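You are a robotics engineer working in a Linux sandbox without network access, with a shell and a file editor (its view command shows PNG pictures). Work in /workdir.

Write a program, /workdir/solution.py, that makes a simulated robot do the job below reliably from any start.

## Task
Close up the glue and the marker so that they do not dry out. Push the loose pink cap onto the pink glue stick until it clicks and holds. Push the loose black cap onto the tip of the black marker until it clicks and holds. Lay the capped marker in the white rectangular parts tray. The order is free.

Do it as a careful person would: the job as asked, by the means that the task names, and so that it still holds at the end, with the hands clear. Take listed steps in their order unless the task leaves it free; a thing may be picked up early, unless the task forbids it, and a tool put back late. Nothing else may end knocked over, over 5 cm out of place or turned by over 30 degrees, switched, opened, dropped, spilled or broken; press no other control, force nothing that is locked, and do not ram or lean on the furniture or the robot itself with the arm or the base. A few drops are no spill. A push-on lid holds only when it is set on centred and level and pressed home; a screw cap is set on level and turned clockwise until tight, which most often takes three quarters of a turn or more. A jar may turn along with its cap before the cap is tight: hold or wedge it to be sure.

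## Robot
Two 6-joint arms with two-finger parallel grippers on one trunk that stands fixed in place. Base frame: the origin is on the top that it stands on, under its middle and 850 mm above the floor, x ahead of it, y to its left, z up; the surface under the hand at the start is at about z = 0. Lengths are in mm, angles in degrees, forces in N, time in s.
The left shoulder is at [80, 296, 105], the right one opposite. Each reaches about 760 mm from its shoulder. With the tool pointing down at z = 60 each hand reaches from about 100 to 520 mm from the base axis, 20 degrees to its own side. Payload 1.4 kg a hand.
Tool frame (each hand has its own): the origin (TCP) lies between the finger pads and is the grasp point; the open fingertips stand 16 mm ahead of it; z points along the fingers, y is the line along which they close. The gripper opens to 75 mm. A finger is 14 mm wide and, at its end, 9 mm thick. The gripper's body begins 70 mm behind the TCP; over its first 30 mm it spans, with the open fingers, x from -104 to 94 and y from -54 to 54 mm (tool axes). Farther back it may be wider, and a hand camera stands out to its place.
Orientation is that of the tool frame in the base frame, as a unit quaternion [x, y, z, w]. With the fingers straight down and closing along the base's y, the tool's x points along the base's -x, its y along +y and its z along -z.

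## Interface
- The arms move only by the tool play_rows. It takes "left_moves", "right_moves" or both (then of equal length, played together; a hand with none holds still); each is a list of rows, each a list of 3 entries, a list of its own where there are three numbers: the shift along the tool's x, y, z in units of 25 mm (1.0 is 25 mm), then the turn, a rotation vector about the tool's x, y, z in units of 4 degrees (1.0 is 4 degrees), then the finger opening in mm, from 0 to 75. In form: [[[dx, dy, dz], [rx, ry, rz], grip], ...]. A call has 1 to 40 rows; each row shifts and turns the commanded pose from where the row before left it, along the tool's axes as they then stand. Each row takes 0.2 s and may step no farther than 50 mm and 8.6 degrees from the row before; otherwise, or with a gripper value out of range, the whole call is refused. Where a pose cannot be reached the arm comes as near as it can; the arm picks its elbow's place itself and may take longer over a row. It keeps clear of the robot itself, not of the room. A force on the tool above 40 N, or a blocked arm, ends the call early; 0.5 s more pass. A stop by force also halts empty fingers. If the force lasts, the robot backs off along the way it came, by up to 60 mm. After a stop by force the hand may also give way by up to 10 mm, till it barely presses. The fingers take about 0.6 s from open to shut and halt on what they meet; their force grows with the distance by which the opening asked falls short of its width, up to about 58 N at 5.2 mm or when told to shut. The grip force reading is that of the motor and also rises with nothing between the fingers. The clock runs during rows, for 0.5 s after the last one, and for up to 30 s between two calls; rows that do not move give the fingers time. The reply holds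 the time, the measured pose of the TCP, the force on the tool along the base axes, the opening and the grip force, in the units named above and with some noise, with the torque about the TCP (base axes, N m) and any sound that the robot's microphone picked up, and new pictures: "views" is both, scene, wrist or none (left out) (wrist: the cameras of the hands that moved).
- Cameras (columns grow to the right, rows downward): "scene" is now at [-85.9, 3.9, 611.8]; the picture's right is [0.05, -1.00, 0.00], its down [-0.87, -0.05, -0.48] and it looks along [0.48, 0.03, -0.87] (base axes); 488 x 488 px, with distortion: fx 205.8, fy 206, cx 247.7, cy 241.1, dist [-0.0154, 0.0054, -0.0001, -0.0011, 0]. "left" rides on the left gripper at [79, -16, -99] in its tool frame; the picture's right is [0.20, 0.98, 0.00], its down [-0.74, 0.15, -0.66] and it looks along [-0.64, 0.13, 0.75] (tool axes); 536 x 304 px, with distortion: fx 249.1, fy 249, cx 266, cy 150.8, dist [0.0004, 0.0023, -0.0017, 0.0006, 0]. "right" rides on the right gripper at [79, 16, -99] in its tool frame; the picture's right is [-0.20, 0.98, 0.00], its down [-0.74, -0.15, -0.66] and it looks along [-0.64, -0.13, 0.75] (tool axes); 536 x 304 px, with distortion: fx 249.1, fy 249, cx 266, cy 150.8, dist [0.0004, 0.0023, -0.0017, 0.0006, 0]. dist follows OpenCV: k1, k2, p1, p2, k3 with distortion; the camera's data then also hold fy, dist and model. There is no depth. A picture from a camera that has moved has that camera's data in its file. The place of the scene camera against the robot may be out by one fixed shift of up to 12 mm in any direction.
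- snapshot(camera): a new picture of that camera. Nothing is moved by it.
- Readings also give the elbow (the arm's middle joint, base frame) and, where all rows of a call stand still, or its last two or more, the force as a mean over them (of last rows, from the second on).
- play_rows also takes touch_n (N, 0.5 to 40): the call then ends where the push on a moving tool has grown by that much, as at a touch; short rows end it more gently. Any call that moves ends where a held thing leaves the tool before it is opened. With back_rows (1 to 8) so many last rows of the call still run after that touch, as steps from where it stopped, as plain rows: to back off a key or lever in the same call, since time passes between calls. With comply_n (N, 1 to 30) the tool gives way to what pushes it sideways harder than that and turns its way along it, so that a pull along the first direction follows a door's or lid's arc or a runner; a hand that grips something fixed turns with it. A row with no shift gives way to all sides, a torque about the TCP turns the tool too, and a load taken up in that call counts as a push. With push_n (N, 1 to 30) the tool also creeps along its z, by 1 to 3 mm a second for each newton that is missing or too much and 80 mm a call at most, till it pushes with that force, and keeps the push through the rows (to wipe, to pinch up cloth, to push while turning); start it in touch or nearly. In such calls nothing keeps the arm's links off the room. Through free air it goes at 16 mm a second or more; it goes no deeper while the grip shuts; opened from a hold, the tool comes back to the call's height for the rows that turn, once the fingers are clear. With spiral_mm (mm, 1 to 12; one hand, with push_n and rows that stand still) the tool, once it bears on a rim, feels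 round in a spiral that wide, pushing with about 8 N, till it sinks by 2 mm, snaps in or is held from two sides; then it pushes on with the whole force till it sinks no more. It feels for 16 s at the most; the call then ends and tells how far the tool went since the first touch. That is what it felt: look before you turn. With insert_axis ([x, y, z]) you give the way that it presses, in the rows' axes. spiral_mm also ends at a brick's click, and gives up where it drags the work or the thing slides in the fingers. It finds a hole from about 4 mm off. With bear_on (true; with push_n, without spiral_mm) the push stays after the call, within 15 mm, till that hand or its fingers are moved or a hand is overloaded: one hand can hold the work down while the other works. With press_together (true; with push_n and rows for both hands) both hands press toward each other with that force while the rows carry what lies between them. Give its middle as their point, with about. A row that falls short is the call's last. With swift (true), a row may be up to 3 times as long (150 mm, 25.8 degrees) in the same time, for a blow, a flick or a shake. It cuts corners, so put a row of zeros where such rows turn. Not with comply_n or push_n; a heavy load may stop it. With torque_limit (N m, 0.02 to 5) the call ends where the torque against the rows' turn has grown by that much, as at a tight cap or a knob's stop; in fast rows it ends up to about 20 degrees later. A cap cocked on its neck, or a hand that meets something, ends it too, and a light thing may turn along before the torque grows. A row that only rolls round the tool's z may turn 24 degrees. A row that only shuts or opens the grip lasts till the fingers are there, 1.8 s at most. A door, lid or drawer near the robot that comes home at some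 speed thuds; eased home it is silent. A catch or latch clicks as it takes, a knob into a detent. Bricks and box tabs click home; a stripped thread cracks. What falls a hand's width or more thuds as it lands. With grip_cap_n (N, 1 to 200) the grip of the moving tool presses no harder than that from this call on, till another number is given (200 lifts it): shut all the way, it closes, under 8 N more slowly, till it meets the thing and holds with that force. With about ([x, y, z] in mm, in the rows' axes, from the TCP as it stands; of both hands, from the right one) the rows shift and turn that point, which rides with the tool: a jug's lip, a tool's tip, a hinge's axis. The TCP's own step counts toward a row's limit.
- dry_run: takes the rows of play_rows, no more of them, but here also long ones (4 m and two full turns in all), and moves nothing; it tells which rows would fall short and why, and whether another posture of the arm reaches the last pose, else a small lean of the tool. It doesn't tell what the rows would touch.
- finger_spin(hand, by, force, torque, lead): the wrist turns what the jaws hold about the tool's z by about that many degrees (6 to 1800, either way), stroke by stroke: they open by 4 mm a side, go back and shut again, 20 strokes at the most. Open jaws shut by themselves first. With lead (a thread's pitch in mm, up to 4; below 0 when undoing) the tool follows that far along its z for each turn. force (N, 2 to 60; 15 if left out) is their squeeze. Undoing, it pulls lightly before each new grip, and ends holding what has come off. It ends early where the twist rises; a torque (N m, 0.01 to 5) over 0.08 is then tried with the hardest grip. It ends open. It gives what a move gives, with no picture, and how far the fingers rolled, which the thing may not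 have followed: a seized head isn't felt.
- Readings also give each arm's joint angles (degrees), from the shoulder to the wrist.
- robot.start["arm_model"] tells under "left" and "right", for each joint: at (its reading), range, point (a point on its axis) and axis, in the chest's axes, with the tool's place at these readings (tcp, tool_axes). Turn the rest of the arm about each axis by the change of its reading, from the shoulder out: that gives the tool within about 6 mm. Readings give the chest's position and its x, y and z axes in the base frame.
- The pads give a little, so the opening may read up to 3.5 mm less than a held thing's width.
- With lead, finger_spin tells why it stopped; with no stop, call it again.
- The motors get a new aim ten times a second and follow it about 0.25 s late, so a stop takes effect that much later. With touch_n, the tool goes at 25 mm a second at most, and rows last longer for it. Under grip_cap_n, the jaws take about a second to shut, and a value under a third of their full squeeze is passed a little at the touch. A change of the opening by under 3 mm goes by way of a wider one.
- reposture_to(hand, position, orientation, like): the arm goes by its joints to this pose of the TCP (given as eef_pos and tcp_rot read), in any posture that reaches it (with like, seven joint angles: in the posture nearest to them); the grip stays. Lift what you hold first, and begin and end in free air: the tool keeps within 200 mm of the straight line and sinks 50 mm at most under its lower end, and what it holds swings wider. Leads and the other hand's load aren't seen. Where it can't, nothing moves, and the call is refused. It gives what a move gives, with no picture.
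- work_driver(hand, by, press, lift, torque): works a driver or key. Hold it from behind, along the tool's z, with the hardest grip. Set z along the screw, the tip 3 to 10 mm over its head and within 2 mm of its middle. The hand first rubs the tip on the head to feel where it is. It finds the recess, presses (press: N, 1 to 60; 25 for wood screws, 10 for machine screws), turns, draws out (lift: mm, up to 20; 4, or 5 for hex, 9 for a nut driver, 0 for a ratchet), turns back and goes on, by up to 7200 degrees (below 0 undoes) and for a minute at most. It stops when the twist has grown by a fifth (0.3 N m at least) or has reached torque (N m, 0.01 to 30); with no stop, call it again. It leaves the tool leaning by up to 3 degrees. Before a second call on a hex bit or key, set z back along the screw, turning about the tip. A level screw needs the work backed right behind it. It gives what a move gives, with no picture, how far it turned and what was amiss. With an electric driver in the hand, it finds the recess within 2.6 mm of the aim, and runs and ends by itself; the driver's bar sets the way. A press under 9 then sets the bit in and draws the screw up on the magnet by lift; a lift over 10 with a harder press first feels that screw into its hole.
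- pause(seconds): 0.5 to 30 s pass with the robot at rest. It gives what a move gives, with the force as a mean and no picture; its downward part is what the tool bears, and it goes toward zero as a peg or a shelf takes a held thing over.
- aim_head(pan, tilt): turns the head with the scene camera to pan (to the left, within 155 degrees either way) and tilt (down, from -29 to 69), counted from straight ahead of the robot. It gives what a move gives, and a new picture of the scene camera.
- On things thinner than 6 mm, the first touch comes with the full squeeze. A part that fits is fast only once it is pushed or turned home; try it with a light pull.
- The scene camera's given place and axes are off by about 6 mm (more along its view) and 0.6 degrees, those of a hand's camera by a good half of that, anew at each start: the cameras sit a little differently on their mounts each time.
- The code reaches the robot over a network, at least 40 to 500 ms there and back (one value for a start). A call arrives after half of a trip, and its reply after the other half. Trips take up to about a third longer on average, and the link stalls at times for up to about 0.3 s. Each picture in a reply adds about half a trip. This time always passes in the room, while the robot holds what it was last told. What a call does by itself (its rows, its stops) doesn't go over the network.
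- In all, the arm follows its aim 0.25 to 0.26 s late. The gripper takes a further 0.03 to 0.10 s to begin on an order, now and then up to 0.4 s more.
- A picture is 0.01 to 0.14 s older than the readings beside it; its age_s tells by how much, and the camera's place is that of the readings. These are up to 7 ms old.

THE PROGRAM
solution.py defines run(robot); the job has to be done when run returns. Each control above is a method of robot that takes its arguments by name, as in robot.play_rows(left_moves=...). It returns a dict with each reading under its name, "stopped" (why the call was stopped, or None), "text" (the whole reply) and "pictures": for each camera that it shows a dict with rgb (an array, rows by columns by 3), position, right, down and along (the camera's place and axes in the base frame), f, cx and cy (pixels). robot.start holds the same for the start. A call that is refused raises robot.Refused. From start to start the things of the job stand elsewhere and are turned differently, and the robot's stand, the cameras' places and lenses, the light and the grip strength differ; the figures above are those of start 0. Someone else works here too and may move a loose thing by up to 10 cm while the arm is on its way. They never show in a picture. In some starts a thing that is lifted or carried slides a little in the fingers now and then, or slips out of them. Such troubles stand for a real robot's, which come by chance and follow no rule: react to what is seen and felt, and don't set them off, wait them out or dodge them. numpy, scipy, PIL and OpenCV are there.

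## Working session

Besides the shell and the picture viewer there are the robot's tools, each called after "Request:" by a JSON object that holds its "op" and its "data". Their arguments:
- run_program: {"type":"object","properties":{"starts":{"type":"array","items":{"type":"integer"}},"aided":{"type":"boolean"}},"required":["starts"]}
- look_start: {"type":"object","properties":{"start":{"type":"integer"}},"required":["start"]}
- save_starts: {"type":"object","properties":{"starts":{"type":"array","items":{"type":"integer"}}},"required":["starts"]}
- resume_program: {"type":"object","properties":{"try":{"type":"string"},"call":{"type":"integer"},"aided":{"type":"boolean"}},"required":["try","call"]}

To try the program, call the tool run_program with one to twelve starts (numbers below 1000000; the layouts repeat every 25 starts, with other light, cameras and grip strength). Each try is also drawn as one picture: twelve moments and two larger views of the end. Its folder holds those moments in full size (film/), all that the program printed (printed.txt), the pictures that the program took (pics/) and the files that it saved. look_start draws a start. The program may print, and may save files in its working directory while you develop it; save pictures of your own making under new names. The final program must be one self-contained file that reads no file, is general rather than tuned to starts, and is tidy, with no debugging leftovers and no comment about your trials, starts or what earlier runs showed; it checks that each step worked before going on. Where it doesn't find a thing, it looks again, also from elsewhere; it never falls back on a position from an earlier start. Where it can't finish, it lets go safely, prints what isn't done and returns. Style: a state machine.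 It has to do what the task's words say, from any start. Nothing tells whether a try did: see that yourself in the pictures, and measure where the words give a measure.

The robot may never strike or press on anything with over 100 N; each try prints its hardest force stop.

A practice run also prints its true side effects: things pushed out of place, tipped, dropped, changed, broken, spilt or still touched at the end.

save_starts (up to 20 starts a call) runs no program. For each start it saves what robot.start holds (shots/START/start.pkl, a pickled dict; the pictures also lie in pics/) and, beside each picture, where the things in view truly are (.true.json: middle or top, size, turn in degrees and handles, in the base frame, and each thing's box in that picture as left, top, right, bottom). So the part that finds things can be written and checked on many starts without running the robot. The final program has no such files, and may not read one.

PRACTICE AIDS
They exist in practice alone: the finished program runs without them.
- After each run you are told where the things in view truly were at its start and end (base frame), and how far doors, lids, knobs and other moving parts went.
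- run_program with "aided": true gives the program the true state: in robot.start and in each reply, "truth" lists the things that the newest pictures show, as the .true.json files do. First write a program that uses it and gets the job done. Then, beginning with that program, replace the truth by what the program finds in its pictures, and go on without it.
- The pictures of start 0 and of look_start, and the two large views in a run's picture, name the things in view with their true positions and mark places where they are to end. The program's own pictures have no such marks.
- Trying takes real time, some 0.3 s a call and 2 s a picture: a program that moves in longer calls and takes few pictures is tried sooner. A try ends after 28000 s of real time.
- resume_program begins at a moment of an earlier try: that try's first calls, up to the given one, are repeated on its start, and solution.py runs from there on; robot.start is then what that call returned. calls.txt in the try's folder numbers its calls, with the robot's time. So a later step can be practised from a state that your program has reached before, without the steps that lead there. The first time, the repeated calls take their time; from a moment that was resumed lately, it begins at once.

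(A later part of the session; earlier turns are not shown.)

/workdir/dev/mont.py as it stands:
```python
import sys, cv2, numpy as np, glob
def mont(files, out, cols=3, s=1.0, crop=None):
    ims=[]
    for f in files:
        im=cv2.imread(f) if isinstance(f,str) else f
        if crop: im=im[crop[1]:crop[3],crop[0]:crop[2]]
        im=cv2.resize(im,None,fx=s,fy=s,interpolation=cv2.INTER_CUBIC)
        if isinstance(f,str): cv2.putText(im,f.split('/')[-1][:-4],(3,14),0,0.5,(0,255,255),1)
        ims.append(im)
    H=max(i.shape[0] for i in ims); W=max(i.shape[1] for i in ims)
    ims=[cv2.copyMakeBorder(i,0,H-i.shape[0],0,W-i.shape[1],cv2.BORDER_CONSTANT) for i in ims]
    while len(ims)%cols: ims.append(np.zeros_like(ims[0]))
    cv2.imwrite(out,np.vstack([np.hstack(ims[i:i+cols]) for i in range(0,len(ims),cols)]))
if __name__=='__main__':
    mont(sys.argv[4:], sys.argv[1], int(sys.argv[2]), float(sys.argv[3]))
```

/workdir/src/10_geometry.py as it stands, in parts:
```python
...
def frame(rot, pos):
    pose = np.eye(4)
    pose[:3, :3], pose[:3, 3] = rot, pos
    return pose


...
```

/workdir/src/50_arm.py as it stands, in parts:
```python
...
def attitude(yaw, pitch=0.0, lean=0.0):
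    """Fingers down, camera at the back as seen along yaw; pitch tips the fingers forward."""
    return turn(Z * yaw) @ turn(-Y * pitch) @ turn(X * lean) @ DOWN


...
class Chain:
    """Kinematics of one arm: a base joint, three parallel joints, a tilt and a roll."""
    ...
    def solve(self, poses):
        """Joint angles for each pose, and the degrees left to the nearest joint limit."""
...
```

```bash
cd /workdir && cat src/30_vision.py src/35_fit.py src/50_arm.py
```

```text
# ---------------------------------------------------------------- cameras

# Edges of a finger as (x, distance out from its pad, z) in the tool frame.
FINGER = np.array([[5.42, 0.56, 16.85], [5.42, 2.96, 16.85], [5.97, 7.57, -11.17],
                   [6.66, 22.0, -47.2], [-7.66, 0.56, 18.46], [-59.2, 0.56, -55.0],
                   [7.0, 0.56, -65.0], [7.0, 25.0, -65.0], [-59.2, 12.0, -65.0],
                   [-7.66, 2.96, 18.46]])
FINGER_EDGES = ((0, 1, 0.5, 0.5, 1), (1, 2, 0.15, 0.9, 10), (2, 3, 0.08, 0.85, 14),
                (4, 0, 0.3, 0.7, 2), (5, 4, 0.45, 0.93, 14))


def finger_corners(opening, side):
    corners = FINGER.copy()
    corners[:, 1] = side * (opening / 2 + corners[:, 1])
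    return corners


class View:
    """A picture with its lens. A hand's camera stands at tool @ mount."""

    def __init__(self, picture, hand=None, tool=None, mount=None, opening=None):
        self.rgb = np.asarray(picture["rgb"], np.float32)
        self.size = np.array(self.rgb.shape[1::-1])
        self.focus = np.array([picture["f"], picture.get("fy", picture["f"])], float)
        self.centre = np.array([picture["cx"], picture["cy"]], float)
        self.dist = np.array(picture.get("dist", np.zeros(5)), float)
        u, _, vt = np.linalg.svd(np.column_stack([picture[k] for k in ("right", "down", "along")]))
        self.pose = frame(u @ vt, picture["position"])
        self.hand, self.tool, self.opening = hand, tool, opening
        if hand:
            self.mount = inverse(tool) @ self.pose if mount is None else mount
            self.pose = tool @ self.mount
        self.table = self._table_colour()
        even = self.rgb / self.table
        grey = even.mean(2)
        self.layers = {PLAIN: grey, DARK: grey, PINK: even[..., 1] - even[..., 0]}

    def _table_colour(self):
        """The commonest light, nearly grey colour."""
        pixels = self.rgb[::4, ::4].reshape(-1, 3)
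        pixels = pixels[np.ptp(pixels, axis=1) < 0.3 * pixels.max(1)]
        level = pixels.mean(1)
        return np.median(pixels[level > 0.7 * np.percentile(level, 90)], axis=0) + 1.0

    def project(self, points, pose=None):
        pose = self.pose if pose is None else pose
        seen = (np.asarray(points, float) - pose[:3, 3]) @ pose[:3, :3]
        x, y = np.moveaxis(seen[..., :2] / np.maximum(seen[..., 2:], 5.0), -1, 0).clip(-3, 3)
        k1, k2, p1, p2, k3 = self.dist
        r2 = x * x + y * y
        swell = 1 + r2 * (k1 + r2 * (k2 + r2 * k3))
        bent = np.stack([x * swell + 2 * p1 * x * y + p2 * (r2 + 2 * x * x),
                         y * swell + p1 * (r2 + 2 * y * y) + 2 * p2 * x * y], -1)
        return bent * self.focus + self.centre

    def inside(self, pixels, margin=3):
        return ((pixels > margin) & (pixels < self.size - 1 - margin)).all(-1)

    def normals(self, points, tangents, outward, pose=None):
        """Pixels of edge points, and the edge's outward normals in the picture."""
        pixels = self.project(points, pose)
        along = unit(self.project(points + 0.1 * tangents, pose) - pixels)
        normal = np.column_stack([along[:, 1], -along[:, 0]])
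        out = self.project(points + 0.1 * outward, pose) - pixels
        return pixels, normal * np.where((normal * out).sum(1) < 0, -1, 1)[:, None]

    def cover(self, solids, grow, pose=None):
        """Mask of the pixels that the given convex solids cover."""
        mask = np.zeros(self.rgb.shape[:2], np.uint8)
        for corners in solids:
            hull = cv2.convexHull(np.round(self.project(corners, pose)).astype(np.int32))
            cv2.fillConvexPoly(mask, hull, 1)
        return cv2.dilate(mask, np.ones((2 * grow + 1,) * 2, np.uint8)) > 0


def sample(image, pixels):
    """Bilinear values of an image at an array of pixels."""
    flat = np.asarray(pixels, np.float32).reshape(-1, 2)
    padded = np.resize(flat, (len(flat) // 1024 + 1, 1024, 2))
    values = cv2.remap(image, padded, None, cv2.INTER_LINEAR, borderMode=cv2.BORDER_REPLICATE)
    return values.reshape((-1,) + image.shape[2:])[:len(flat)].reshape(
        pixels.shape[:-1] + image.shape[2:])


def find_edges(view, pixels, normals, looks, reach):
    """Offsets along the normals to the best edge within reach, and its contrast."""
    steps = np.arange(-reach - 3, reach + 3.01, 0.25)
    sideways = np.column_stack([normals[:, 1], -normals[:, 0]])
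    line = pixels[:, None] + normals[:, None] * steps[:, None]
    profile = np.zeros(line.shape[:2])
    for look in np.unique(looks):
        for slide in (-1.0, 0.0, 1.0):
            which = looks == look
            profile[which] += sample(view.layers[look],
                                     line[which] + slide * sideways[which, None]) / 3
    rise, steps = profile[:, 8:] - profile[:, :-8], steps[4:-4]
    strength = np.where((looks == PLAIN)[:, None], np.abs(rise), rise)
    peaks = np.zeros(strength.shape, bool)
    peaks[:, 1:-1] = (strength[:, 1:-1] >= strength[:, 2:]) & (strength[:, 1:-1] > strength[:, :-2])
    merit = np.sqrt(np.clip(strength, 0, 0.4)) * np.exp(-0.5 * (steps / reach) ** 2)
    best = np.argmax(merit * (peaks & (np.abs(steps) <= reach)), axis=1)
    rows = np.arange(len(best))
    contrast = strength[rows, best] * (best > 0)
    rise = rise * np.sign(rise[rows, best])[:, None]
    weight = np.clip(rise - 0.7 * contrast[:, None], 0, None)
    weight *= np.abs(steps - steps[best][:, None]) <= 1.5
    return (weight * steps).sum(1) / (weight.sum(1) + 1e-9), contrast


def match_outline(view, pixels, normals, looks, reach, swing):
    """The outline shifted (px) and turned (degrees) to where the picture bears it out best."""
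    pad = reach + 2
    slopes = {}
    for look in np.unique(looks):
        smooth = cv2.GaussianBlur(view.layers[look], (0, 0), 1.3)
        slopes[look] = [np.pad(cv2.Sobel(smooth, cv2.CV_32F, dx, 1 - dx) / 8, pad) for dx in (1, 0)]
    middle = pixels.mean(0)
    span = np.linalg.norm(pixels - middle, axis=1).max()
    shifts = np.arange(-reach, reach + 1)
    nearness = 1 - 0.1 * (shifts[:, None] ** 2 + shifts ** 2) / reach ** 2
    best = (-1.0, pixels)
    for angle in np.linspace(-swing, swing, 2 * int(np.radians(swing) * span / 2.5 + 0.5) + 1):
        angle = angle if np.radians(swing) * span >= 1.25 else 0.0
        rot = turn(Z * angle)[:2, :2]
        moved = (pixels - middle) @ rot.T + middle
        score = np.zeros((len(shifts),) * 2, np.float32)
        for (u, v), (nx, ny), look in zip(np.round(moved).astype(int), normals @ rot.T, looks):
            if 0 <= u < view.size[0] and 0 <= v < view.size[1]:
                gx, gy = (s[v + 2:v + 2 * pad - 1, u + 2:u + 2 * pad - 1] for s in slopes[look])
                across = gx * nx + gy * ny
                across = np.abs(across) if look == PLAIN else across
                clean = np.maximum(across - np.abs(gx * ny - gy * nx), 0)
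                score += clean / (clean + (0.015 if look == PLAIN else 0.03))
        score *= nearness
        row, column = np.unravel_index(score.argmax(), score.shape)
        if score.max() > best[0]:
            best = (score.max(), moved + [shifts[column], shifts[row]])
    return best[1]


def refine(misfit, x, sigma, weights, tolerance):
    """Robust Gauss-Newton steps on misfit(x), with x drawn toward zero by its sigma."""
    for _ in range(3):
        residual = misfit(x)
        slope = np.array([misfit(x + 1e-3 * e) - residual for e in np.eye(len(x))]).T / 1e-3
        w = weights / (1 + (residual / tolerance) ** 2)
        x = x - np.linalg.solve(slope.T @ (slope * w[:, None]) + np.diag(sigma ** -2.0),
                                slope.T @ (w * residual) + x / sigma ** 2)
    return x


def calibrate_mount(views):
    """Where a hand's camera sits on its tool, from the outline of its own fingers.

    Returns the mount and the share of the outline that was found.
    """
    outlines = []
    for view in views:
        parts = []
        for side in (1, -1):
            corners = finger_corners(view.opening, side)
            for a, b, first, last, count in FINGER_EDGES:
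                if a >= 4 and side * view.mount[1, 3] > 0 and view.opening < 45:
                    continue
                edge = corners[b] - corners[a]
                out = Z if a == 0 else side * Y * (1 if a < 4 else -1)
                parts.append((corners[a] + np.linspace(first, last, count)[:, None] * edge,
                              np.tile(unit(edge), (count, 1)), np.tile(out, (count, 1))))
        outlines.append([np.concatenate(column) for column in zip(*parts)])

    def mount(x):
        return frame(turn(x[3:]) @ views[0].mount[:3, :3], views[0].mount[:3, 3] + x[:3])

    x, sigma = np.zeros(6), np.array([3.0, 3.0, 3.0, 0.3, 0.3, 0.3])
    for reach in (None, 6, 3, 2, 2):
        found = []
        for view, (points, tangents, outward) in zip(views, outlines):
            pixels, normals = view.normals(points, tangents, outward, mount(x))
            looks = np.full(len(points), DARK)
            if reach is None:
                edges, good = match_outline(view, pixels, normals, looks, 22, 0), looks > 0
            else:
                offset, contrast = find_edges(view, pixels, normals, looks, reach)
                edges, good = pixels + normals * offset[:, None], contrast > 0.12
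            found.append((view, points, edges, normals, good))

        def misfit(x):
            return np.concatenate([((view.project(points, mount(x)) - edges) * normals).sum(1)
                                   for view, points, edges, normals, _ in found])

        good = np.concatenate([f[4] for f in found])
        x = refine(misfit, x, sigma, good * (0.2 if reach is None else 10.0), (reach or 20) / 4)
    return mount(x), np.mean(good & (np.abs(misfit(x)) < 0.7))


# ---------------------------------------------------------------- fitting things to pictures

ARM_DOUBT = np.array([4.0, 4.0, 4.0, 2.5, 2.5, 2.5])
ON_TABLE = np.array([15.0, 15.0, 0.3, 0.3, 0.3, 10.0])
IN_HAND = np.array([3.0, 0.4, 3.0, 1.0, 6.0, 1.0])


class Thing:
    """A shape with its pose: in the tool frame of the hand that holds it, or in the base frame."""

    def __init__(self, shape, pose, hand=None):
        self.shape, self.pose, self.hand = shape, pose, hand

    @property
    def axis(self):
        return self.pose[:3, 2]

    @property
    def upright(self):
        return abs(self.axis[2]) > 0.7

    def point(self, height):
        return self.pose[:3, 3] + height * self.axis

    @property
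    def middle(self):
        return self.point(self.shape.length / 2)

    def corrected(self, x):
        pivot = np.zeros(3) if self.hand else self.middle
        return Thing(self.shape, shifted(swung(self.pose, turn(x[3:]), pivot), x[:3]), self.hand)


class Fit:
    """Poses of things and of the hands that see them, fitted together to the edges in the views.

    tools are the true tool poses, things the corrected things, placed the same in the base
    frame, and support[hand, i] the share of thing i's visible outline that the view bears out.
    """

    def __init__(self, views, things, reach, swing=4, errors=None, others=()):
        self.views, self.given, self.others = views, things, others
        self.errors = errors or {}
        self.sigma = np.concatenate([ARM_DOUBT] * len(views)
                                    + [IN_HAND if t.hand else ON_TABLE for t in things])
        x = np.zeros(len(self.sigma))
        pairs = list(itertools.product(range(len(views)), range(len(things))))
        pairs.sort(key=lambda pair: things[pair[1]].hand != views[pair[0]].hand)
        self.found = {}
        for v, t in pairs:
            self._gather(x, v, t, reach[v][t], swing)
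            x = refine(self._misfit, x, self.sigma, 0.1 * self._weights(), 3.0)
        for near in (4, 2.5, 1.5, 1.5):
            for v, t in pairs:
                self._gather(x, v, t, near)
            x = refine(self._misfit, x, self.sigma, 3.0 * self._weights(), near / 3)
        self.x = x
        self.tools, self.things, self.placed = self._unpack(x)
        self.support, self.count = {}, {}
        for (v, t), (points, edges, normals, weights) in self.found.items():
            pixels = views[v].project(carry(self.placed[t].pose, points), self._eye(self.tools, v))
            good = (np.abs(((pixels - edges) * normals).sum(1)) < 0.8) & (weights > 0.2)
            self.support[views[v].hand, t] = good.sum() / max(len(good), 1)
            self.count[views[v].hand, t] = int(good.sum())

    def _unpack(self, x):
        blocks, tools = x.reshape(-1, 6), {}
        for view, block in zip(self.views, blocks):
            error = block + self.errors.get(view.hand, 0.0)
            tools[view.hand] = frame(turn(error[3:]) @ view.tool[:3, :3],
                                     view.tool[:3, 3] + error[:3])
        things = [t.corrected(b) for t, b in zip(self.given, blocks[len(self.views):])]
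        placed = [Thing(t.shape, tools[t.hand] @ t.pose) if t.hand else t for t in things]
        return tools, things, placed

    def _eye(self, tools, v):
        return tools[self.views[v].hand] @ self.views[v].mount

    def _gather(self, x, v, t, reach, swing=None):
        """Pair the visible outline of thing t with places in view v."""
        tools, _, placed = self._unpack(x)
        view, eye, pose = self.views[v], self._eye(tools, v), placed[t].pose
        local_eye = carry(inverse(pose), eye[:3, 3])
        points, tangents, outward, looks = placed[t].shape.outline(local_eye)
        world = carry(pose, points)
        pixels, normals = view.normals(world, tangents @ pose[:3, :3].T,
                                       outward @ pose[:3, :3].T, eye)
        hidden = placed[t].shape.hides(local_eye, points, -0.2)
        for other in placed[:t] + placed[t + 1:] + list(self.others):
            back = inverse(other.pose)
            hidden |= other.shape.hides(carry(back, eye[:3, 3]), carry(back, world), 1.0)
        for holder in self.views:
            back = inverse(tools[holder.hand])
            hidden |= fingers_hide(holder.opening, carry(back, eye[:3, 3]), carry(back, world))
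        keep = ~hidden & view.inside(pixels)
        points, pixels, normals, looks = points[keep], pixels[keep], normals[keep], looks[keep]
        if len(points) < 4:
            self.found[v, t] = (points, pixels, normals, np.zeros(len(points)))
        elif swing is not None:
            edges = match_outline(view, pixels, normals, looks, reach, swing)
            self.found[v, t] = (points, edges, normals, np.ones(len(points)))
        else:
            offset, contrast = find_edges(view, pixels, normals, looks, reach)
            floor = np.where(looks == PLAIN, 0.05, 0.12)
            self.found[v, t] = (points, pixels + normals * offset[:, None], normals,
                                np.clip(contrast, 0, None) ** 2 / (contrast ** 2 + floor ** 2))

    def _weights(self):
        return np.concatenate([found[3] for found in self.found.values()])

    def _misfit(self, x):
        tools, _, placed = self._unpack(x)
        return np.concatenate([
            ((self.views[v].project(carry(placed[t].pose, points), self._eye(tools, v)) - edges)
             * normals).sum(1) for (v, t), (points, edges, normals, _) in self.found.items()])


def fingers_hide(opening, eye, points, grow=1.0):
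    """Which of the points the fingers hide from eye; all in the tool frame."""
    share = np.linspace(0, 1, 60) ** 1.5
    x, y, z = np.moveaxis(points[:, None] + share[:, None] * (eye - points)[:, None], -1, 0)
    out = np.abs(y) - opening / 2
    finger = ((z < 18 + grow) & (z > -65) & (x < 7 + grow) & (x > -8 - grow + 0.7 * (z - 18))
              & (out > 0.5 - grow) & (out < np.interp(z, (-50, -11, 18), (25, 7.6, 3)) + grow))
    body = (z <= -58) & (z > -170) & (x < 10) & (x > -100) & (np.abs(y) < 56)
    return (finger | body).any(1)


# ---------------------------------------------------------------- arms

DOWN = np.diag([-1.0, 1.0, -1.0])


def attitude(yaw, pitch=0.0, lean=0.0):
    """Fingers down, camera at the back as seen along yaw; pitch tips the fingers forward."""
    return turn(Z * yaw) @ turn(-Y * pitch) @ turn(X * lean) @ DOWN


def spin(axis, radians):
    return Rotation.from_rotvec(np.outer(radians, axis))


def angle_about(axis, a, b):
    along = (a @ axis) * (b @ axis)
    return np.arctan2(np.cross(a, b) @ axis, (a * b).sum(-1) - along)


class Chain:
    """Kinematics of one arm: a base joint, three parallel joints, a tilt and a roll."""

    def __init__(self, model, chest):
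        self.used = [i for i, (low, high) in enumerate(model["range"]) if high > low]
        self.zero = np.array(model["at"], float)[self.used]
        self.range = np.array(model["range"], float)[self.used]
        self.points = np.array(model["point"], float)[self.used] + chest
        self.axes = unit(np.array(model["axis"], float)[self.used])
        u, _, vt = np.linalg.svd(np.array(model["tool_axes"], float).T)
        self.home = frame(u @ vt, np.array(model["tcp"]) + chest)
        self.base = self.points[0] * (1, 1, 0)

    def pose(self, angles):
        pose = self.home
        for point, axis, angle in zip(self.points[::-1], self.axes[::-1], (angles - self.zero)[::-1]):
            pose = swung(pose, turn(axis * angle), point)
        return pose

    def solve(self, poses):
        """Joint angles for each pose, and the degrees left to the nearest joint limit."""
        move = np.reshape(poses, (-1, 4, 4)) @ inverse(self.home)
        base, shoulder, elbow, wrist, tilt_point, roll_point = self.points
        up, side, _, _, tilt_axis, roll_axis = self.axes
        cross = roll_point + roll_axis * ((tilt_point - roll_point) @ roll_axis)
        goal = move[:, :3, :3] @ cross + move[:, :3, 3]
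        swing = angle_about(up, cross - base, goal - base)
        goal = spin(up, -swing).apply(goal - base) + base
        rest = spin(up, -swing) * Rotation.from_matrix(move[:, :3, :3])
        pointing = rest.apply(roll_axis)
        sense = np.sign(np.cross(tilt_axis, roll_axis) @ side)
        tilt = sense * (np.arcsin((pointing @ side).clip(-1, 1)) - np.arcsin(roll_axis @ side))
        pitch = angle_about(side, spin(tilt_axis, tilt).apply(roll_axis), pointing)
        roll = angle_about(roll_axis, side,
                           (spin(tilt_axis, -tilt) * spin(side, -pitch) * rest).apply(side))
        span = goal - spin(side, pitch).apply(cross - wrist) - shoulder
        upper, fore = elbow - shoulder, wrist - elbow
        cosine = ((span ** 2).sum(1) - upper @ upper - fore @ fore) / (
            2 * np.linalg.norm(upper) * np.linalg.norm(fore))
        bent = angle_about(side, upper, fore)
        bend = np.sign(bent) * np.arccos(cosine.clip(-1, 1)) - bent
        lift = angle_about(side, upper + spin(side, bend).apply(fore), span)
        angles = self.zero + np.degrees([swing, lift, bend, pitch - lift - bend, tilt, roll]).T
        middle = self.range.mean(1)
        angles = (angles - middle + 180) % 360 - 180 + middle
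        room = np.minimum(angles - self.range[:, 0], self.range[:, 1] - angles).min(1)
        straight = np.degrees(np.arccos(cosine.clip(-1, 1)))
        return angles, np.minimum(room, straight - 15)


def hand_points(opening, side):
    """Points on the outside of a hand, in its tool frame."""
    points = []
    for z in (17, 11, 4, -4, -12, -22, -32, -42, -52, -62):
        far = np.interp(z, (-62, -45, -20, 17), (-100, -60, -34, -8))
        thick = np.interp(z, (-50, -11, 17), (25, 9, 5))
        for x in np.linspace(7, far, int((7 - far) / 12) + 2):
            out = opening / 2 + thick * (1 if z > -12 else max(0.4, 1 + x / 100))
            points += [(x, s * y, z) for s in (1, -1) for y in (opening / 2, out)]
    for x, y, z in itertools.product(np.linspace(-104, 12, 8), np.linspace(-54, 54, 7), (-66, -95)):
        points.append((x, y, z))
    for x, y, z in itertools.product((62, 79, 96), (-18, 0, 18), (-84, -118)):
        points.append((x, y - 16 * side, z))
    points += [(x, -16 * side, -122) for x in (0, 20, 40)]
    for angle, z in itertools.product(range(0, 360, 45), (-120, -150, -180, -210)):
        points.append(heading(angle) * 36 + (-44, 0, z))
    return np.array(points, float)
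```

```bash
cd /workdir && cat dev/tools.py dev/base.py dev/e4.py dev/t1.py dev/t2.py
```

```text
import sys, glob, pickle, json, time
sys.path.insert(0, '/workdir/dev')
from mont import mont
src = ''.join(open(f).read() for f in sorted(glob.glob('/workdir/src/*.py')))
exec(compile(src, 'sol', 'exec'))
np.set_printoptions(precision=2, suppress=True, linewidth=170)
def tool_of(r, h): return frame(Rotation.from_quat(r[h+'_tcp_rot']).as_matrix(), r[h+'_eef_pos'])
def mkview(r, h, mount=None): return View(r['pictures'][h], h, tool_of(r, h), mount, r[h+'_opening'])
def truth(r, name):
    for th in r.get('truth', []):
        if th['name'] == name: return th
def drawfit(F, v, s=3, size=None, gamma=0.8):
    view = F.views[v]; allp = []
    for (vv, t), (points, edges, normals, w) in F.found.items():
        if vv != v or not len(points): continue
        px = view.project(carry(F.placed[t].pose, points), F._eye(F.tools, v))
        good = (np.abs(((px-edges)*normals).sum(1)) < .8) & (w > .2)
        allp += list(zip(px, good))
    P = np.array([a[0] for a in allp]) if allp else np.array([[268, 152.]])
    c = (P.min(0)+P.max(0))/2
    wh = np.array(size if size else np.ptp(P, axis=0)+30).astype(int)
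    o = np.round(c-wh/2).astype(int)
    im = cv2.copyMakeBorder((255*(view.rgb[..., ::-1]/255)**gamma).astype(np.uint8), 300, 300, 300, 300, 0)[o[1]+300:o[1]+300+wh[1], o[0]+300:o[0]+300+wh[0]]
    im = cv2.resize(im, None, fx=s, fy=s, interpolation=cv2.INTER_CUBIC)
    for p, g in allp:
        cv2.circle(im, tuple(int(round(a)) for a in (p-o+.5)*s-.5), 1, (0, 255, 0) if g else (255, 0, 0), -1)
    return im
import numpy as np, cv2, pickle, time
from scipy.spatial.transform import Rotation as Rot
np.set_printoptions(precision=2, suppress=True, linewidth=160)
DOWN = np.diag([-1.0, 1.0, -1.0])
def rz(a): return Rot.from_euler('z', a, degrees=True).as_matrix()
def ry(a): return Rot.from_euler('y', a, degrees=True).as_matrix()
def rx(a): return Rot.from_euler('x', a, degrees=True).as_matrix()
def pose(r, h):
    return np.array(r[h+'_eef_pos'], float), Rot.from_quat(r[h+'_tcp_rot']).as_matrix()
def rows_between(p0, R0, p1, R1, grip, step=30., turn=6., n=None):
    rv = Rot.from_matrix(R0.T @ R1).as_rotvec(degrees=True)
    if n is None:
        n = max(1, int(np.ceil(max(np.linalg.norm(p1-p0)/step, np.linalg.norm(rv)/turn))))
    rows = []; R = R0
    dR = Rot.from_rotvec(rv/n, degrees=True).as_matrix()
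    for i in range(n):
        d = R.T @ (p1-p0)/n
        rows.append([(d/25).tolist(), (rv/n/4).tolist(), float(grip)])
        R = R @ dR
    return rows
def truth(r, name):
    t = r.get('truth')
    if t is None: return None
    if isinstance(t, dict): t = t.get('things', t)
    for th in t:
        if th['name'] == name: return th
def run(robot):
    r = robot.start
    log = []
    T = {n: np.array(truth(r, n)['centre']) for n in ('glue stick', 'marker', 'marker cap', 'glue cap')}
    cmd = {h: pose(r, h) for h in ('left', 'right')}
    base = {'left': np.array([60, 300.]), 'right': np.array([60, -300.])}
    def go(h, p, R, grip=75, views='wrist', tag='', **kw):
        p = np.array(p, float)
        rows = rows_between(*cmd[h], p, R, grip, step=40, turn=8)
        r = robot.play_rows(**{h+'_moves': rows}, views=views, **kw)
        cmd[h] = (p, R)
        if views != 'none': log.append((h, r, tag))
        return r
    def att(h, p, pitch, yaw=0):
        d = np.array(p[:2]) - base[h]
        return rz(np.degrees(np.arctan2(d[1], d[0]))+yaw) @ ry(-pitch) @ DOWN
    for h, s in (('left', 1), ('right', -1)):
        p = [300, 210*s, 160]
        for g in (75, 50, 25):
            go(h, p, att(h, p, 8, -s*45), g, tag='finger')
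    h = 'right'
    c = T['glue cap']; s = T['glue stick']
    go(h, [c[0], c[1], 130], att(h, c, 20), tag='pink')
    go(h, [s[0], s[1], 135], att(h, s, 20), tag='stick')
    go(h, [s[0], s[1], 108], att(h, s, 25), tag='stick')
    go(h, [s[0], s[1], 140], att(h, s, 25), views='none')
    go(h, [300, -280, 150], att(h, [300, -280], 10), views='none')
    h = 'left'
    d = s[:2]-base[h]; d /= np.linalg.norm(d)
    go(h, [*(s[:2]-d*30), 150], att(h, s, 30), views='none')
    go(h, [*(s[:2]-d*45), 90], att(h, s, 35), tag='stick')
    go(h, [*(s[:2]-d*45), 60], att(h, s, 45), tag='stick')
    go(h, [*(s[:2]-d*45), 140], att(h, s, 30), views='none')
    c = T['marker cap']
    go(h, [c[0], c[1], 140], att(h, c, 10), views='none')
    go(h, [c[0], c[1], 55], att(h, c, 10), tag='black')
    c = T['marker']
    go(h, [c[0], c[1]+15, 70], rz(-90) @ DOWN, tag='marker')
    go(h, [c[0], c[1]+15, 70], rz(0) @ DOWN, tag='marker')
    pickle.dump(log, open('log.pkl', 'wb'))
from tools import *
ims={}
fits=[]
for f in sorted(glob.glob('/workdir/runs/006_start*/log.pkl')):
    log=pickle.load(open(f,'rb')); M={}
    for h in HANDS:
        vs=[mkview(r,h) for hh,r,tag in log if hh==h and tag=='finger']
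        M[h],sup=calibrate_mount(vs)
        m1,s1=calibrate_mount(vs[:1]); m2,s2=calibrate_mount([vs[0],vs[2]])
        e=lambda m:(carry(M[h],carry(inverse(m),np.zeros(3))))
        print(f[-16:-8],h,M[h][:3,3],round(sup,2),e(m1),round(s1,2),e(m2))
    for h,r,tag in log:
        if tag=='finger': continue
        v=mkview(r,h,M[h])
        if tag=='marker':
            t=truth(r,'marker'); c=np.array(t['centre'],float)
            if t['yaw']!=0: continue
            th=Thing(MARKER,axis_frame(Y,c-58.5*Y))
        else:
            n,sh={'pink':('glue cap',GLUE_CAP),'stick':('glue stick',GLUE),'black':('marker cap',MARKER_CAP)}[tag]
            c=np.array(truth(r,n)['centre'],float); c[2]=0
            th=Thing(sh,frame(np.eye(3),c))
        t0=time.time(); F=Fit([v],[th],[[25]]); 
        print('   ',h,tag,F.x[:6],F.x[6:9],F.support,F.count[h,0],round(time.time()-t0,2))
        ims.setdefault(tag,[]).append(drawfit(F,0,3,{'stick':(70,170),'marker':(200,150)}.get(tag,(70,70))))
        fits.append((tag,F))
mont(ims['stick'][:8]+ims['pink']+ims['black'][:2],'/tmp/m.png',8)
mont(ims['marker'][:6],'/tmp/m2.png',3)
from tools import *
s=pickle.load(open('/workdir/shots/0/start.pkl','rb'))
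C={h:Chain(s['arm_model'][h],np.array(s['chest position'])) for h in HANDS}
rng=np.random.default_rng(0)
for h in HANDS:
    q=rng.uniform([-60,-20,30,-80,10,-110],[60,70,140,80,170,110],(200,6))
    P=np.array([C[h].pose(x) for x in q]); a,room=C[h].solve(P); print(np.percentile(np.abs(a-q).max(1),[50,90,95]))
from scipy.spatial import cKDTree
def holds(c):
    left=axis_frame(X,np.array([-78.,0,11])); left[:3,:3]=np.column_stack([-Z,Y,X])   # local x -> camera side
    d=np.array([np.sin(np.radians(c)),0,np.cos(np.radians(c))])
    right=frame(np.column_stack([np.cross(-Y,-d)*1,-Y,-d]),np.array([-1,0,8.])+23*d)
    return left,right
for c in (10,20,30,65,90):
    HL,HR=holds(c); res=[]
    G=np.array(list(itertools.product((240,280,320,360),(-60,0,60,120),(90,120,150),range(-180,-29,15),range(0,76,15),range(-90,91,15))),float)
    def T(G,roll):
        u=np.stack([np.cos(np.radians(G[:,3]))*np.cos(np.radians(G[:,4])),np.sin(np.radians(G[:,3]))*np.cos(np.radians(G[:,4])),np.sin(np.radians(G[:,4]))],1)
        top=unit(Z-u*u[:,2:]); m=top*np.cos(np.radians(roll))[:,None]+np.cross(u,top)*np.sin(np.radians(roll))[:,None]
        P=np.tile(np.eye(4),(len(G),1,1)); P[:,:3,0]=m; P[:,:3,1]=np.cross(u,m); P[:,:3,2]=u; P[:,:3,3]=G[:,:3]; return P
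    TL=T(G,G[:,5])@frame(np.eye(3),-93*Z)@inverse(HL); rl=C['left'].solve(TL)[1]
    def bg(TT,side,J):
        cam=TT[:,:3,:3]@np.array([79,-16*side,-99.])+TT[:,:3,3]; d=unit(J-cam); t=-J[:,2]/np.minimum(d[:,2],-.01); return J+d*t[:,None],np.degrees(np.arcsin(-d[:,2])),d
    for dr in (-110,-90,-70,70,90,110):
        TR=T(G,G[:,5]+dr)@inverse(HR); rr=np.minimum(C['right'].solve(TR)[1],C['right'].solve(T(G,G[:,5]+dr)@frame(np.eye(3),45*Z)@inverse(HR))[1])
        bl,el,dl=bg(TL,1,G[:,:3]); br,er,dR=bg(TR,-1,G[:,:3])
        low=np.minimum((TL[:,2,:3]@hand_points(16,1).T).min(1)+TL[:,2,3],(TR[:,2,:3]@hand_points(16,-1).T).min(1)+TR[:,2,3])
        gap=cKDTree(carry(TL[0],hand_points(16,1))).query(carry(TR[0],hand_points(16,-1)))[0].min()
        sc=np.minimum.reduce([rl,rr,el-15,er-15,low-20])
        i=np.argmax(sc); print(c,dr,'gap',round(gap),'score',round(sc[i]),G[i],'room',round(rl[i]),round(rr[i]),'el',round(el[i]),round(er[i]),bl[i][:2].round(),br[i][:2].round(),'low',round(low[i]))
```

View /workdir/start0/pics/000_scene.png

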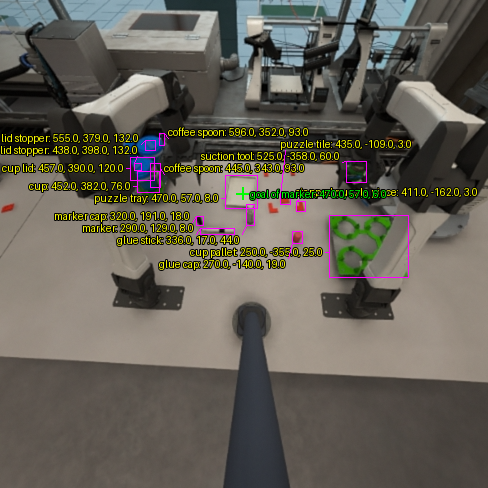

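```bash
cd /workdir && ls runs runs/006_start4 runs/006_start4/* | head -80; ls shots/3 shots/3/pics; cat shots/3/pics/*scene.true.json | head -c 2500; cat dev/mont.py
```

```text
runs/006_start4/calls.txt
runs/006_start4/film.png
runs/006_start4/log.pkl
runs/006_start4/printed.txt
runs/006_start4/solution.py

runs:
003_start0
004_start2
005_start4
006_start13
006_start18
006_start4
006_start5
006_start6
006_start7

runs/006_start4:
calls.txt
film
film.png
log.pkl
pics
printed.txt
solution.py

runs/006_start4/film:
00_0s.png
01_7s.png
02_7s.png
03_13s.png
04_13s.png
05_19s.png
06_19s.png
07_24s.png
08_24s.png
09_31s.png
10_31s.png
11_31s.png

runs/006_start4/pics:
000_left.json
000_left.png
000_right.json
000_right.png
000_scene.json
000_scene.png
001_left.json
001_left.png
002_left.json
002_left.png
003_left.json
003_left.png
004_right.json
004_right.png
006_right.json
006_right.png
007_right.json
007_right.png
008_right.json
008_right.png
009_right.json
009_right.png
011_right.json
011_right.png
016_left.json
016_left.png
017_left.json
017_left.png
021_left.json
021_left.png
022_left.json
022_left.png
023_left.json
023_left.png
shots/3:
pics
start.pkl

shots/3/pics:
000_left.json
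000_left.png
000_left.true.json
000_right.json
000_right.png
000_right.true.json
000_scene.json
000_scene.png
000_scene.true.json
{"time_s": 0.0, "things": [{"name": "glue stick", "centre": [282.0, -82.0, 44.0], "size": [25.0, 25.0, 88.0], "yaw": 154.0, "tilt": 0, "foot_top_z": [0.0, 88.0], "box": [250, 253, 258, 273]}, {"name": "marker", "centre": [290.0, 79.0, 8.0], "size": [16.0, 16.0, 117.0], "yaw": 0.0, "tilt": 90, "foot_top_z": [-3.0, 19.0], "box": [190, 267, 225, 274]}, {"name": "piece tray", "top": [541.0, 150.0, 4.0], "size": [142.0, 102.0], "yaw": 26.0}, {"name": "cup lid", "centre": [457.0, 340.0, 120.0], "size": [92.0, 98.0, 20.0], "yaw": -100.0, "tilt": 0, "foot_top_z": [110.0, 130.0], "box": [109, 211, 136, 234]}, {"name": "lid stopper", "centre": [438.0, 348.0, 132.0], "handles": [[421.0, 357.0, 132.0]], "moves": "turns", "axis": [0.0, 0.0, 1.0], "pivot": [453.0, 340.0, 132.0], "now": 0.0, "shut_open": [0.0, 80.0], "box": [112, 217, 125, 229]}, {"name": "cup", "centre": [452.0, 332.0, 76.0], "size": [99.0, 82.0, 95.0], "yaw": -100.0, "tilt": 0, "foot_top_z": [28.0, 124.0], "box": [119, 228, 144, 244]}, {"name": "stepped puzzle piece", "centre": [411.0, -212.0, 3.0], "size": [42.0, 29.0, 6.0], "yaw": -174.0, "tilt": 0, "foot_top_z": [0.0, 6.0], "box": [277, 232, 287, 242]}, {"name": "marker cap", "centre": [320.0, 141.0, 18.0], "size": [19.0, 16.0, 35.0], "yaw": -90.0, "tilt": 0, "foot_top_z": [0.0, 35.0], "box": [185, 260, 192, 268]}, {"name": "suction tool", "centre": [525.0, -408.0, 60.0], "size": [81.0, 66.0, 92.0], "yaw": -152.0, "tilt": 0, "foot_top_z": [14.0, 106.0], "box": [314, 197, 320, 207]}, {"name": "puzzle tile", "centre": [435.0, -159.0, 3.0], "size": [34.0, 24.0, 6.0], "yaw": -84.0, "tilt": 0, "foot_top_z": [0.0, 6.0], "box": [262, 230, 272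, 237]}, {"name": "lid stopper", "centre": [555.0, 329.0, 132.0], "handles": [[541.0, 317.0, 132.0]], "moves": "turns", "axis": [0.0, 0.0, 1.0], "pivot": [568.0, 341.0, 132.0], "now": 0.0, "shut_open": [0.0, 80.0], "box": [127, 195, 134, 201]}, {"name": "glue cap", "centre": [270.0, -190.0, 19.0], "size": [25.0, 25.0, 37.0], "yaw": -90.0, "tilt": 0, "foot_top_z": [0.0, 37.0], "box": [281, 260, 289, 272]}, {"name": "cup pallet", "centre": [250.0, -405.0, 25.0], "size": [203.0, 213.0, 51.0], "yaw": -90.0, "tilt": 0, "foot_top_z": [0.0, 51.0], "box": [310, 237, 391, 296]}, {"name": "puzzle tray", "centre": [541.0, 150.0, 6.0], "size": [150.0, 110.0, 12.0], "yaw": 26.0, "tilt": 0, "foot_top_z": [0.0, 12.0], "box": [171, 205, 209, 239]}, {"name": "cup lid", "centre": [570.0, 343.0, 120.0], "size": [91.0, 98.0, 20.0], "yaw":import sys, cv2, numpy as np, glob
def mont(files, out, cols=3, s=1.0, crop=None):
    ims=[]
    for f in files:
        im=cv2.imread(f) if isinstance(f,str) else f
        if crop: im=im[crop[1]:crop[3],crop[0]:crop[2]]
        im=cv2.resize(im,None,fx=s,fy=s,interpolation=cv2.INTER_CUBIC)
        if isinstance(f,str): cv2.putText(im,f.split('/')[-1][:-4],(3,14),0,0.5,(0,255,255),1)
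        ims.append(im)
    H=max(i.shape[0] for i in ims); W=max(i.shape[1] for i in ims)
    ims=[cv2.copyMakeBorder(i,0,H-i.shape[0],0,W-i.shape[1],cv2.BORDER_CONSTANT) for i in ims]
    while len(ims)%cols: ims.append(np.zeros_like(ims[0]))
    cv2.imwrite(out,np.vstack([np.hstack(ims[i:i+cols]) for i in range(0,len(ims),cols)]))
if __name__=='__main__':
    mont(sys.argv[4:], sys.argv[1], int(sys.argv[2]), float(sys.argv[3]))
```

```bash
cd /workdir && cat > dev/t3.py <<'E'
from tools import *
s=pickle.load(open('/workdir/shots/0/start.pkl','rb'))
C={h:Chain(s['arm_model'][h],np.array(s['chest position'])) for h in HANDS}
c=C['right']; print(c.range.T, c.base, c.points, c.zero)
for pitch in (0,15,30,45):
    print('pitch',pitch)
    for z in (30,120,160,200,240,280):
        P=[frame(attitude(0,pitch),c.base+[r,0,z]) for r in range(100,701,50)]
        print(z,c.solve(np.array(P))[1].round().astype(int))
for k in range(25):
    t=json.load(open(f'/workdir/shots/{k}/pics/000_scene.true.json'))['things']
    d={x['name']:x for x in t}
    g=lambda n:np.array(d[n]['centre'][:2]) if n in d else None
    st=g('glue stick')
    print(k,st,None if st is None else [round(np.linalg.norm(st-C[h].base[:2])) for h in HANDS],g('marker'),g('puzzle tray'),d.get('puzzle tray',{}).get('yaw'))
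E
python dev/t3.py; cat runs/006_start4/calls.txt | head -5
```

```text
[[-148.  -88.    2.  -88.    2. -118.]
 [ 173.  118.  175.   88.  178.  118.]] [  60.2 -299.9    0. ] [[  60.2 -299.9   64.1]
 [  80.2 -299.8  105. ]
 [ 191.  -299.4  344.7]
 [ 441.8 -298.5  371.5]
 [ 481.5 -298.4  297.6]
 [ 442.  -298.3  262.2]] [ 0.2  24.81 72.85 82.2  89.64  0.46]
pitch 0
30 [ 28  33  35  34  31  27  19   6 -15 -15 -15 -15 -15]
120 [  6  11  13  14  11   7  -2 -17 -15 -15 -15 -15 -15]
160 [ -2   2   4   4   2  -3 -23 -20 -18 -15 -15 -15 -15]
200 [-10  -7  -5  -5  -8 -16 -27 -24 -21 -19 -16 -15 -15]
240 [-19 -16 -14 -16 -21 -33 -30 -27 -24 -21 -19 -17 -16]
280 [-28 -25 -25 -29 -40 -36 -33 -29 -27 -24 -22 -20 -18]
pitch 15
30 [ 22  27  35  44  49  47  42  36  22 -15 -15 -15 -15]
120 [ 11  19  24  27  28  27  23  15 -15 -15 -15 -15 -15]
160 [  4  11  16  18  19  17  13   2 -15 -15 -15 -15 -15]
200 [ -3   3   7   9   9   7   1 -15 -15 -15 -15 -15 -15]
240 [-11  -6  -2   0  -1  -5 -20 -16 -15 -15 -15 -15 -15]
280 [-19 -15 -12 -11 -14 -27 -23 -19 -16 -15 -15 -15 -15]
pitch 30
30 [ 16  18  23  30  39  50  62  61  53  32 -15 -15 -15]
120 [ 15  26  35  41  45  46  45  42  35   2 -15 -15 -15]
160 [ 10  19  27  32  36  37  36  33  22 -15 -15 -15 -15]
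200 [  4  12  19  24  27  28  26  22  -4 -15 -15 -15 -15]
240 [ -2   5  11  15  18  18  16   8 -15 -15 -15 -15 -15]
280 [ -9  -3   2   6   8   7   2 -15 -15 -15 -15 -15 -15]
pitch 45
30 [ -7   9  11  16  24  34  45  57  71  60  40   7 -15]
120 [ 11  23  32  35  41  49  59  67  62  45  21 -15 -15]
160 [ 15  27  38  45  50  57  59  58  54  35   3 -15 -15]
200 [ 12  22  31  39  44  48  49  49  43  21 -15 -15 -15]
240 [  7  16  24  31  36  39  40  39  29  -9 -15 -15 -15]
280 [  2  10  17  23  27  30  30  28   6 -15 -15 -15 -15]
0 [336.  17.] [395, 420] [290. 129.] [470.  57.] 178.0
1 [197.  53.] [282, 378] [290. 179.] None None
2 [291.  39.] [348, 410] [290. 129.] [497. 194.] -6.0
3 [282. -82.] [442, 311] [290.  79.] [541. 150.] 26.0
4 [159.  36.] [282, 350] [290. 129.] None None
5 [182. -41.] [362, 286] [290.  79.] [435. 108.] -142.0
6 [303. -30.] [410, 363] [290. 129.] [554. 145.] -100.0
7 [201.  16.] [317, 346] [290. 129.] [577. 163.] -173.0
8 [309.  33.] [365, 416] [290. 179.] [441. 264.] 117.0
9 [320.  62.] [352, 445] [290. 179.] [506. 122.] 168.0
10 [ 162. -138.] [450, 191] [290. 129.] None None
11 [157.  -8.] [323, 308] [290.  79.] None None
12 [ 315. -115.] [487, 315] [290. 129.] [506.  93.] 123.0
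13 [283.  -2.] [375, 372] [290. 129.] [567. 112.] -13.0
14 [217. -98.] [428, 256] [290.  79.] None None
15 [ 348. -103.] [495, 349] [290. 129.] [517. 140.] 30.0
16 [167.  -6.] [324, 313] [290. 179.] [501. 246.] 61.0
17 [345.  61.] [372, 460] [290. 129.] [452. 220.] -33.0
18 [202. -58.] [385, 280] [290. 129.] [557. 170.] 81.0
19 [ 309. -183.] [543, 275] [290. 129.] [407.  51.] -138.0
20 [ 279. -244.] [586, 226] [290.  79.] None None
21 [238.   4.] [345, 352] [290. 129.] None None
22 [ 188. -102.] [422, 236] [290. 129.] [572. 156.] -17.0
23 [ 340. -129.] [512, 328] [290. 129.] [546.  95.] -76.0
24 [187.  53.] [278, 375] [290. 129.] None None
1 2.4 s play_rows
2 3.5 s play_rows
3 4.6 s play_rows
4 7.1 s play_rows
5 8.2 s play_rows
```

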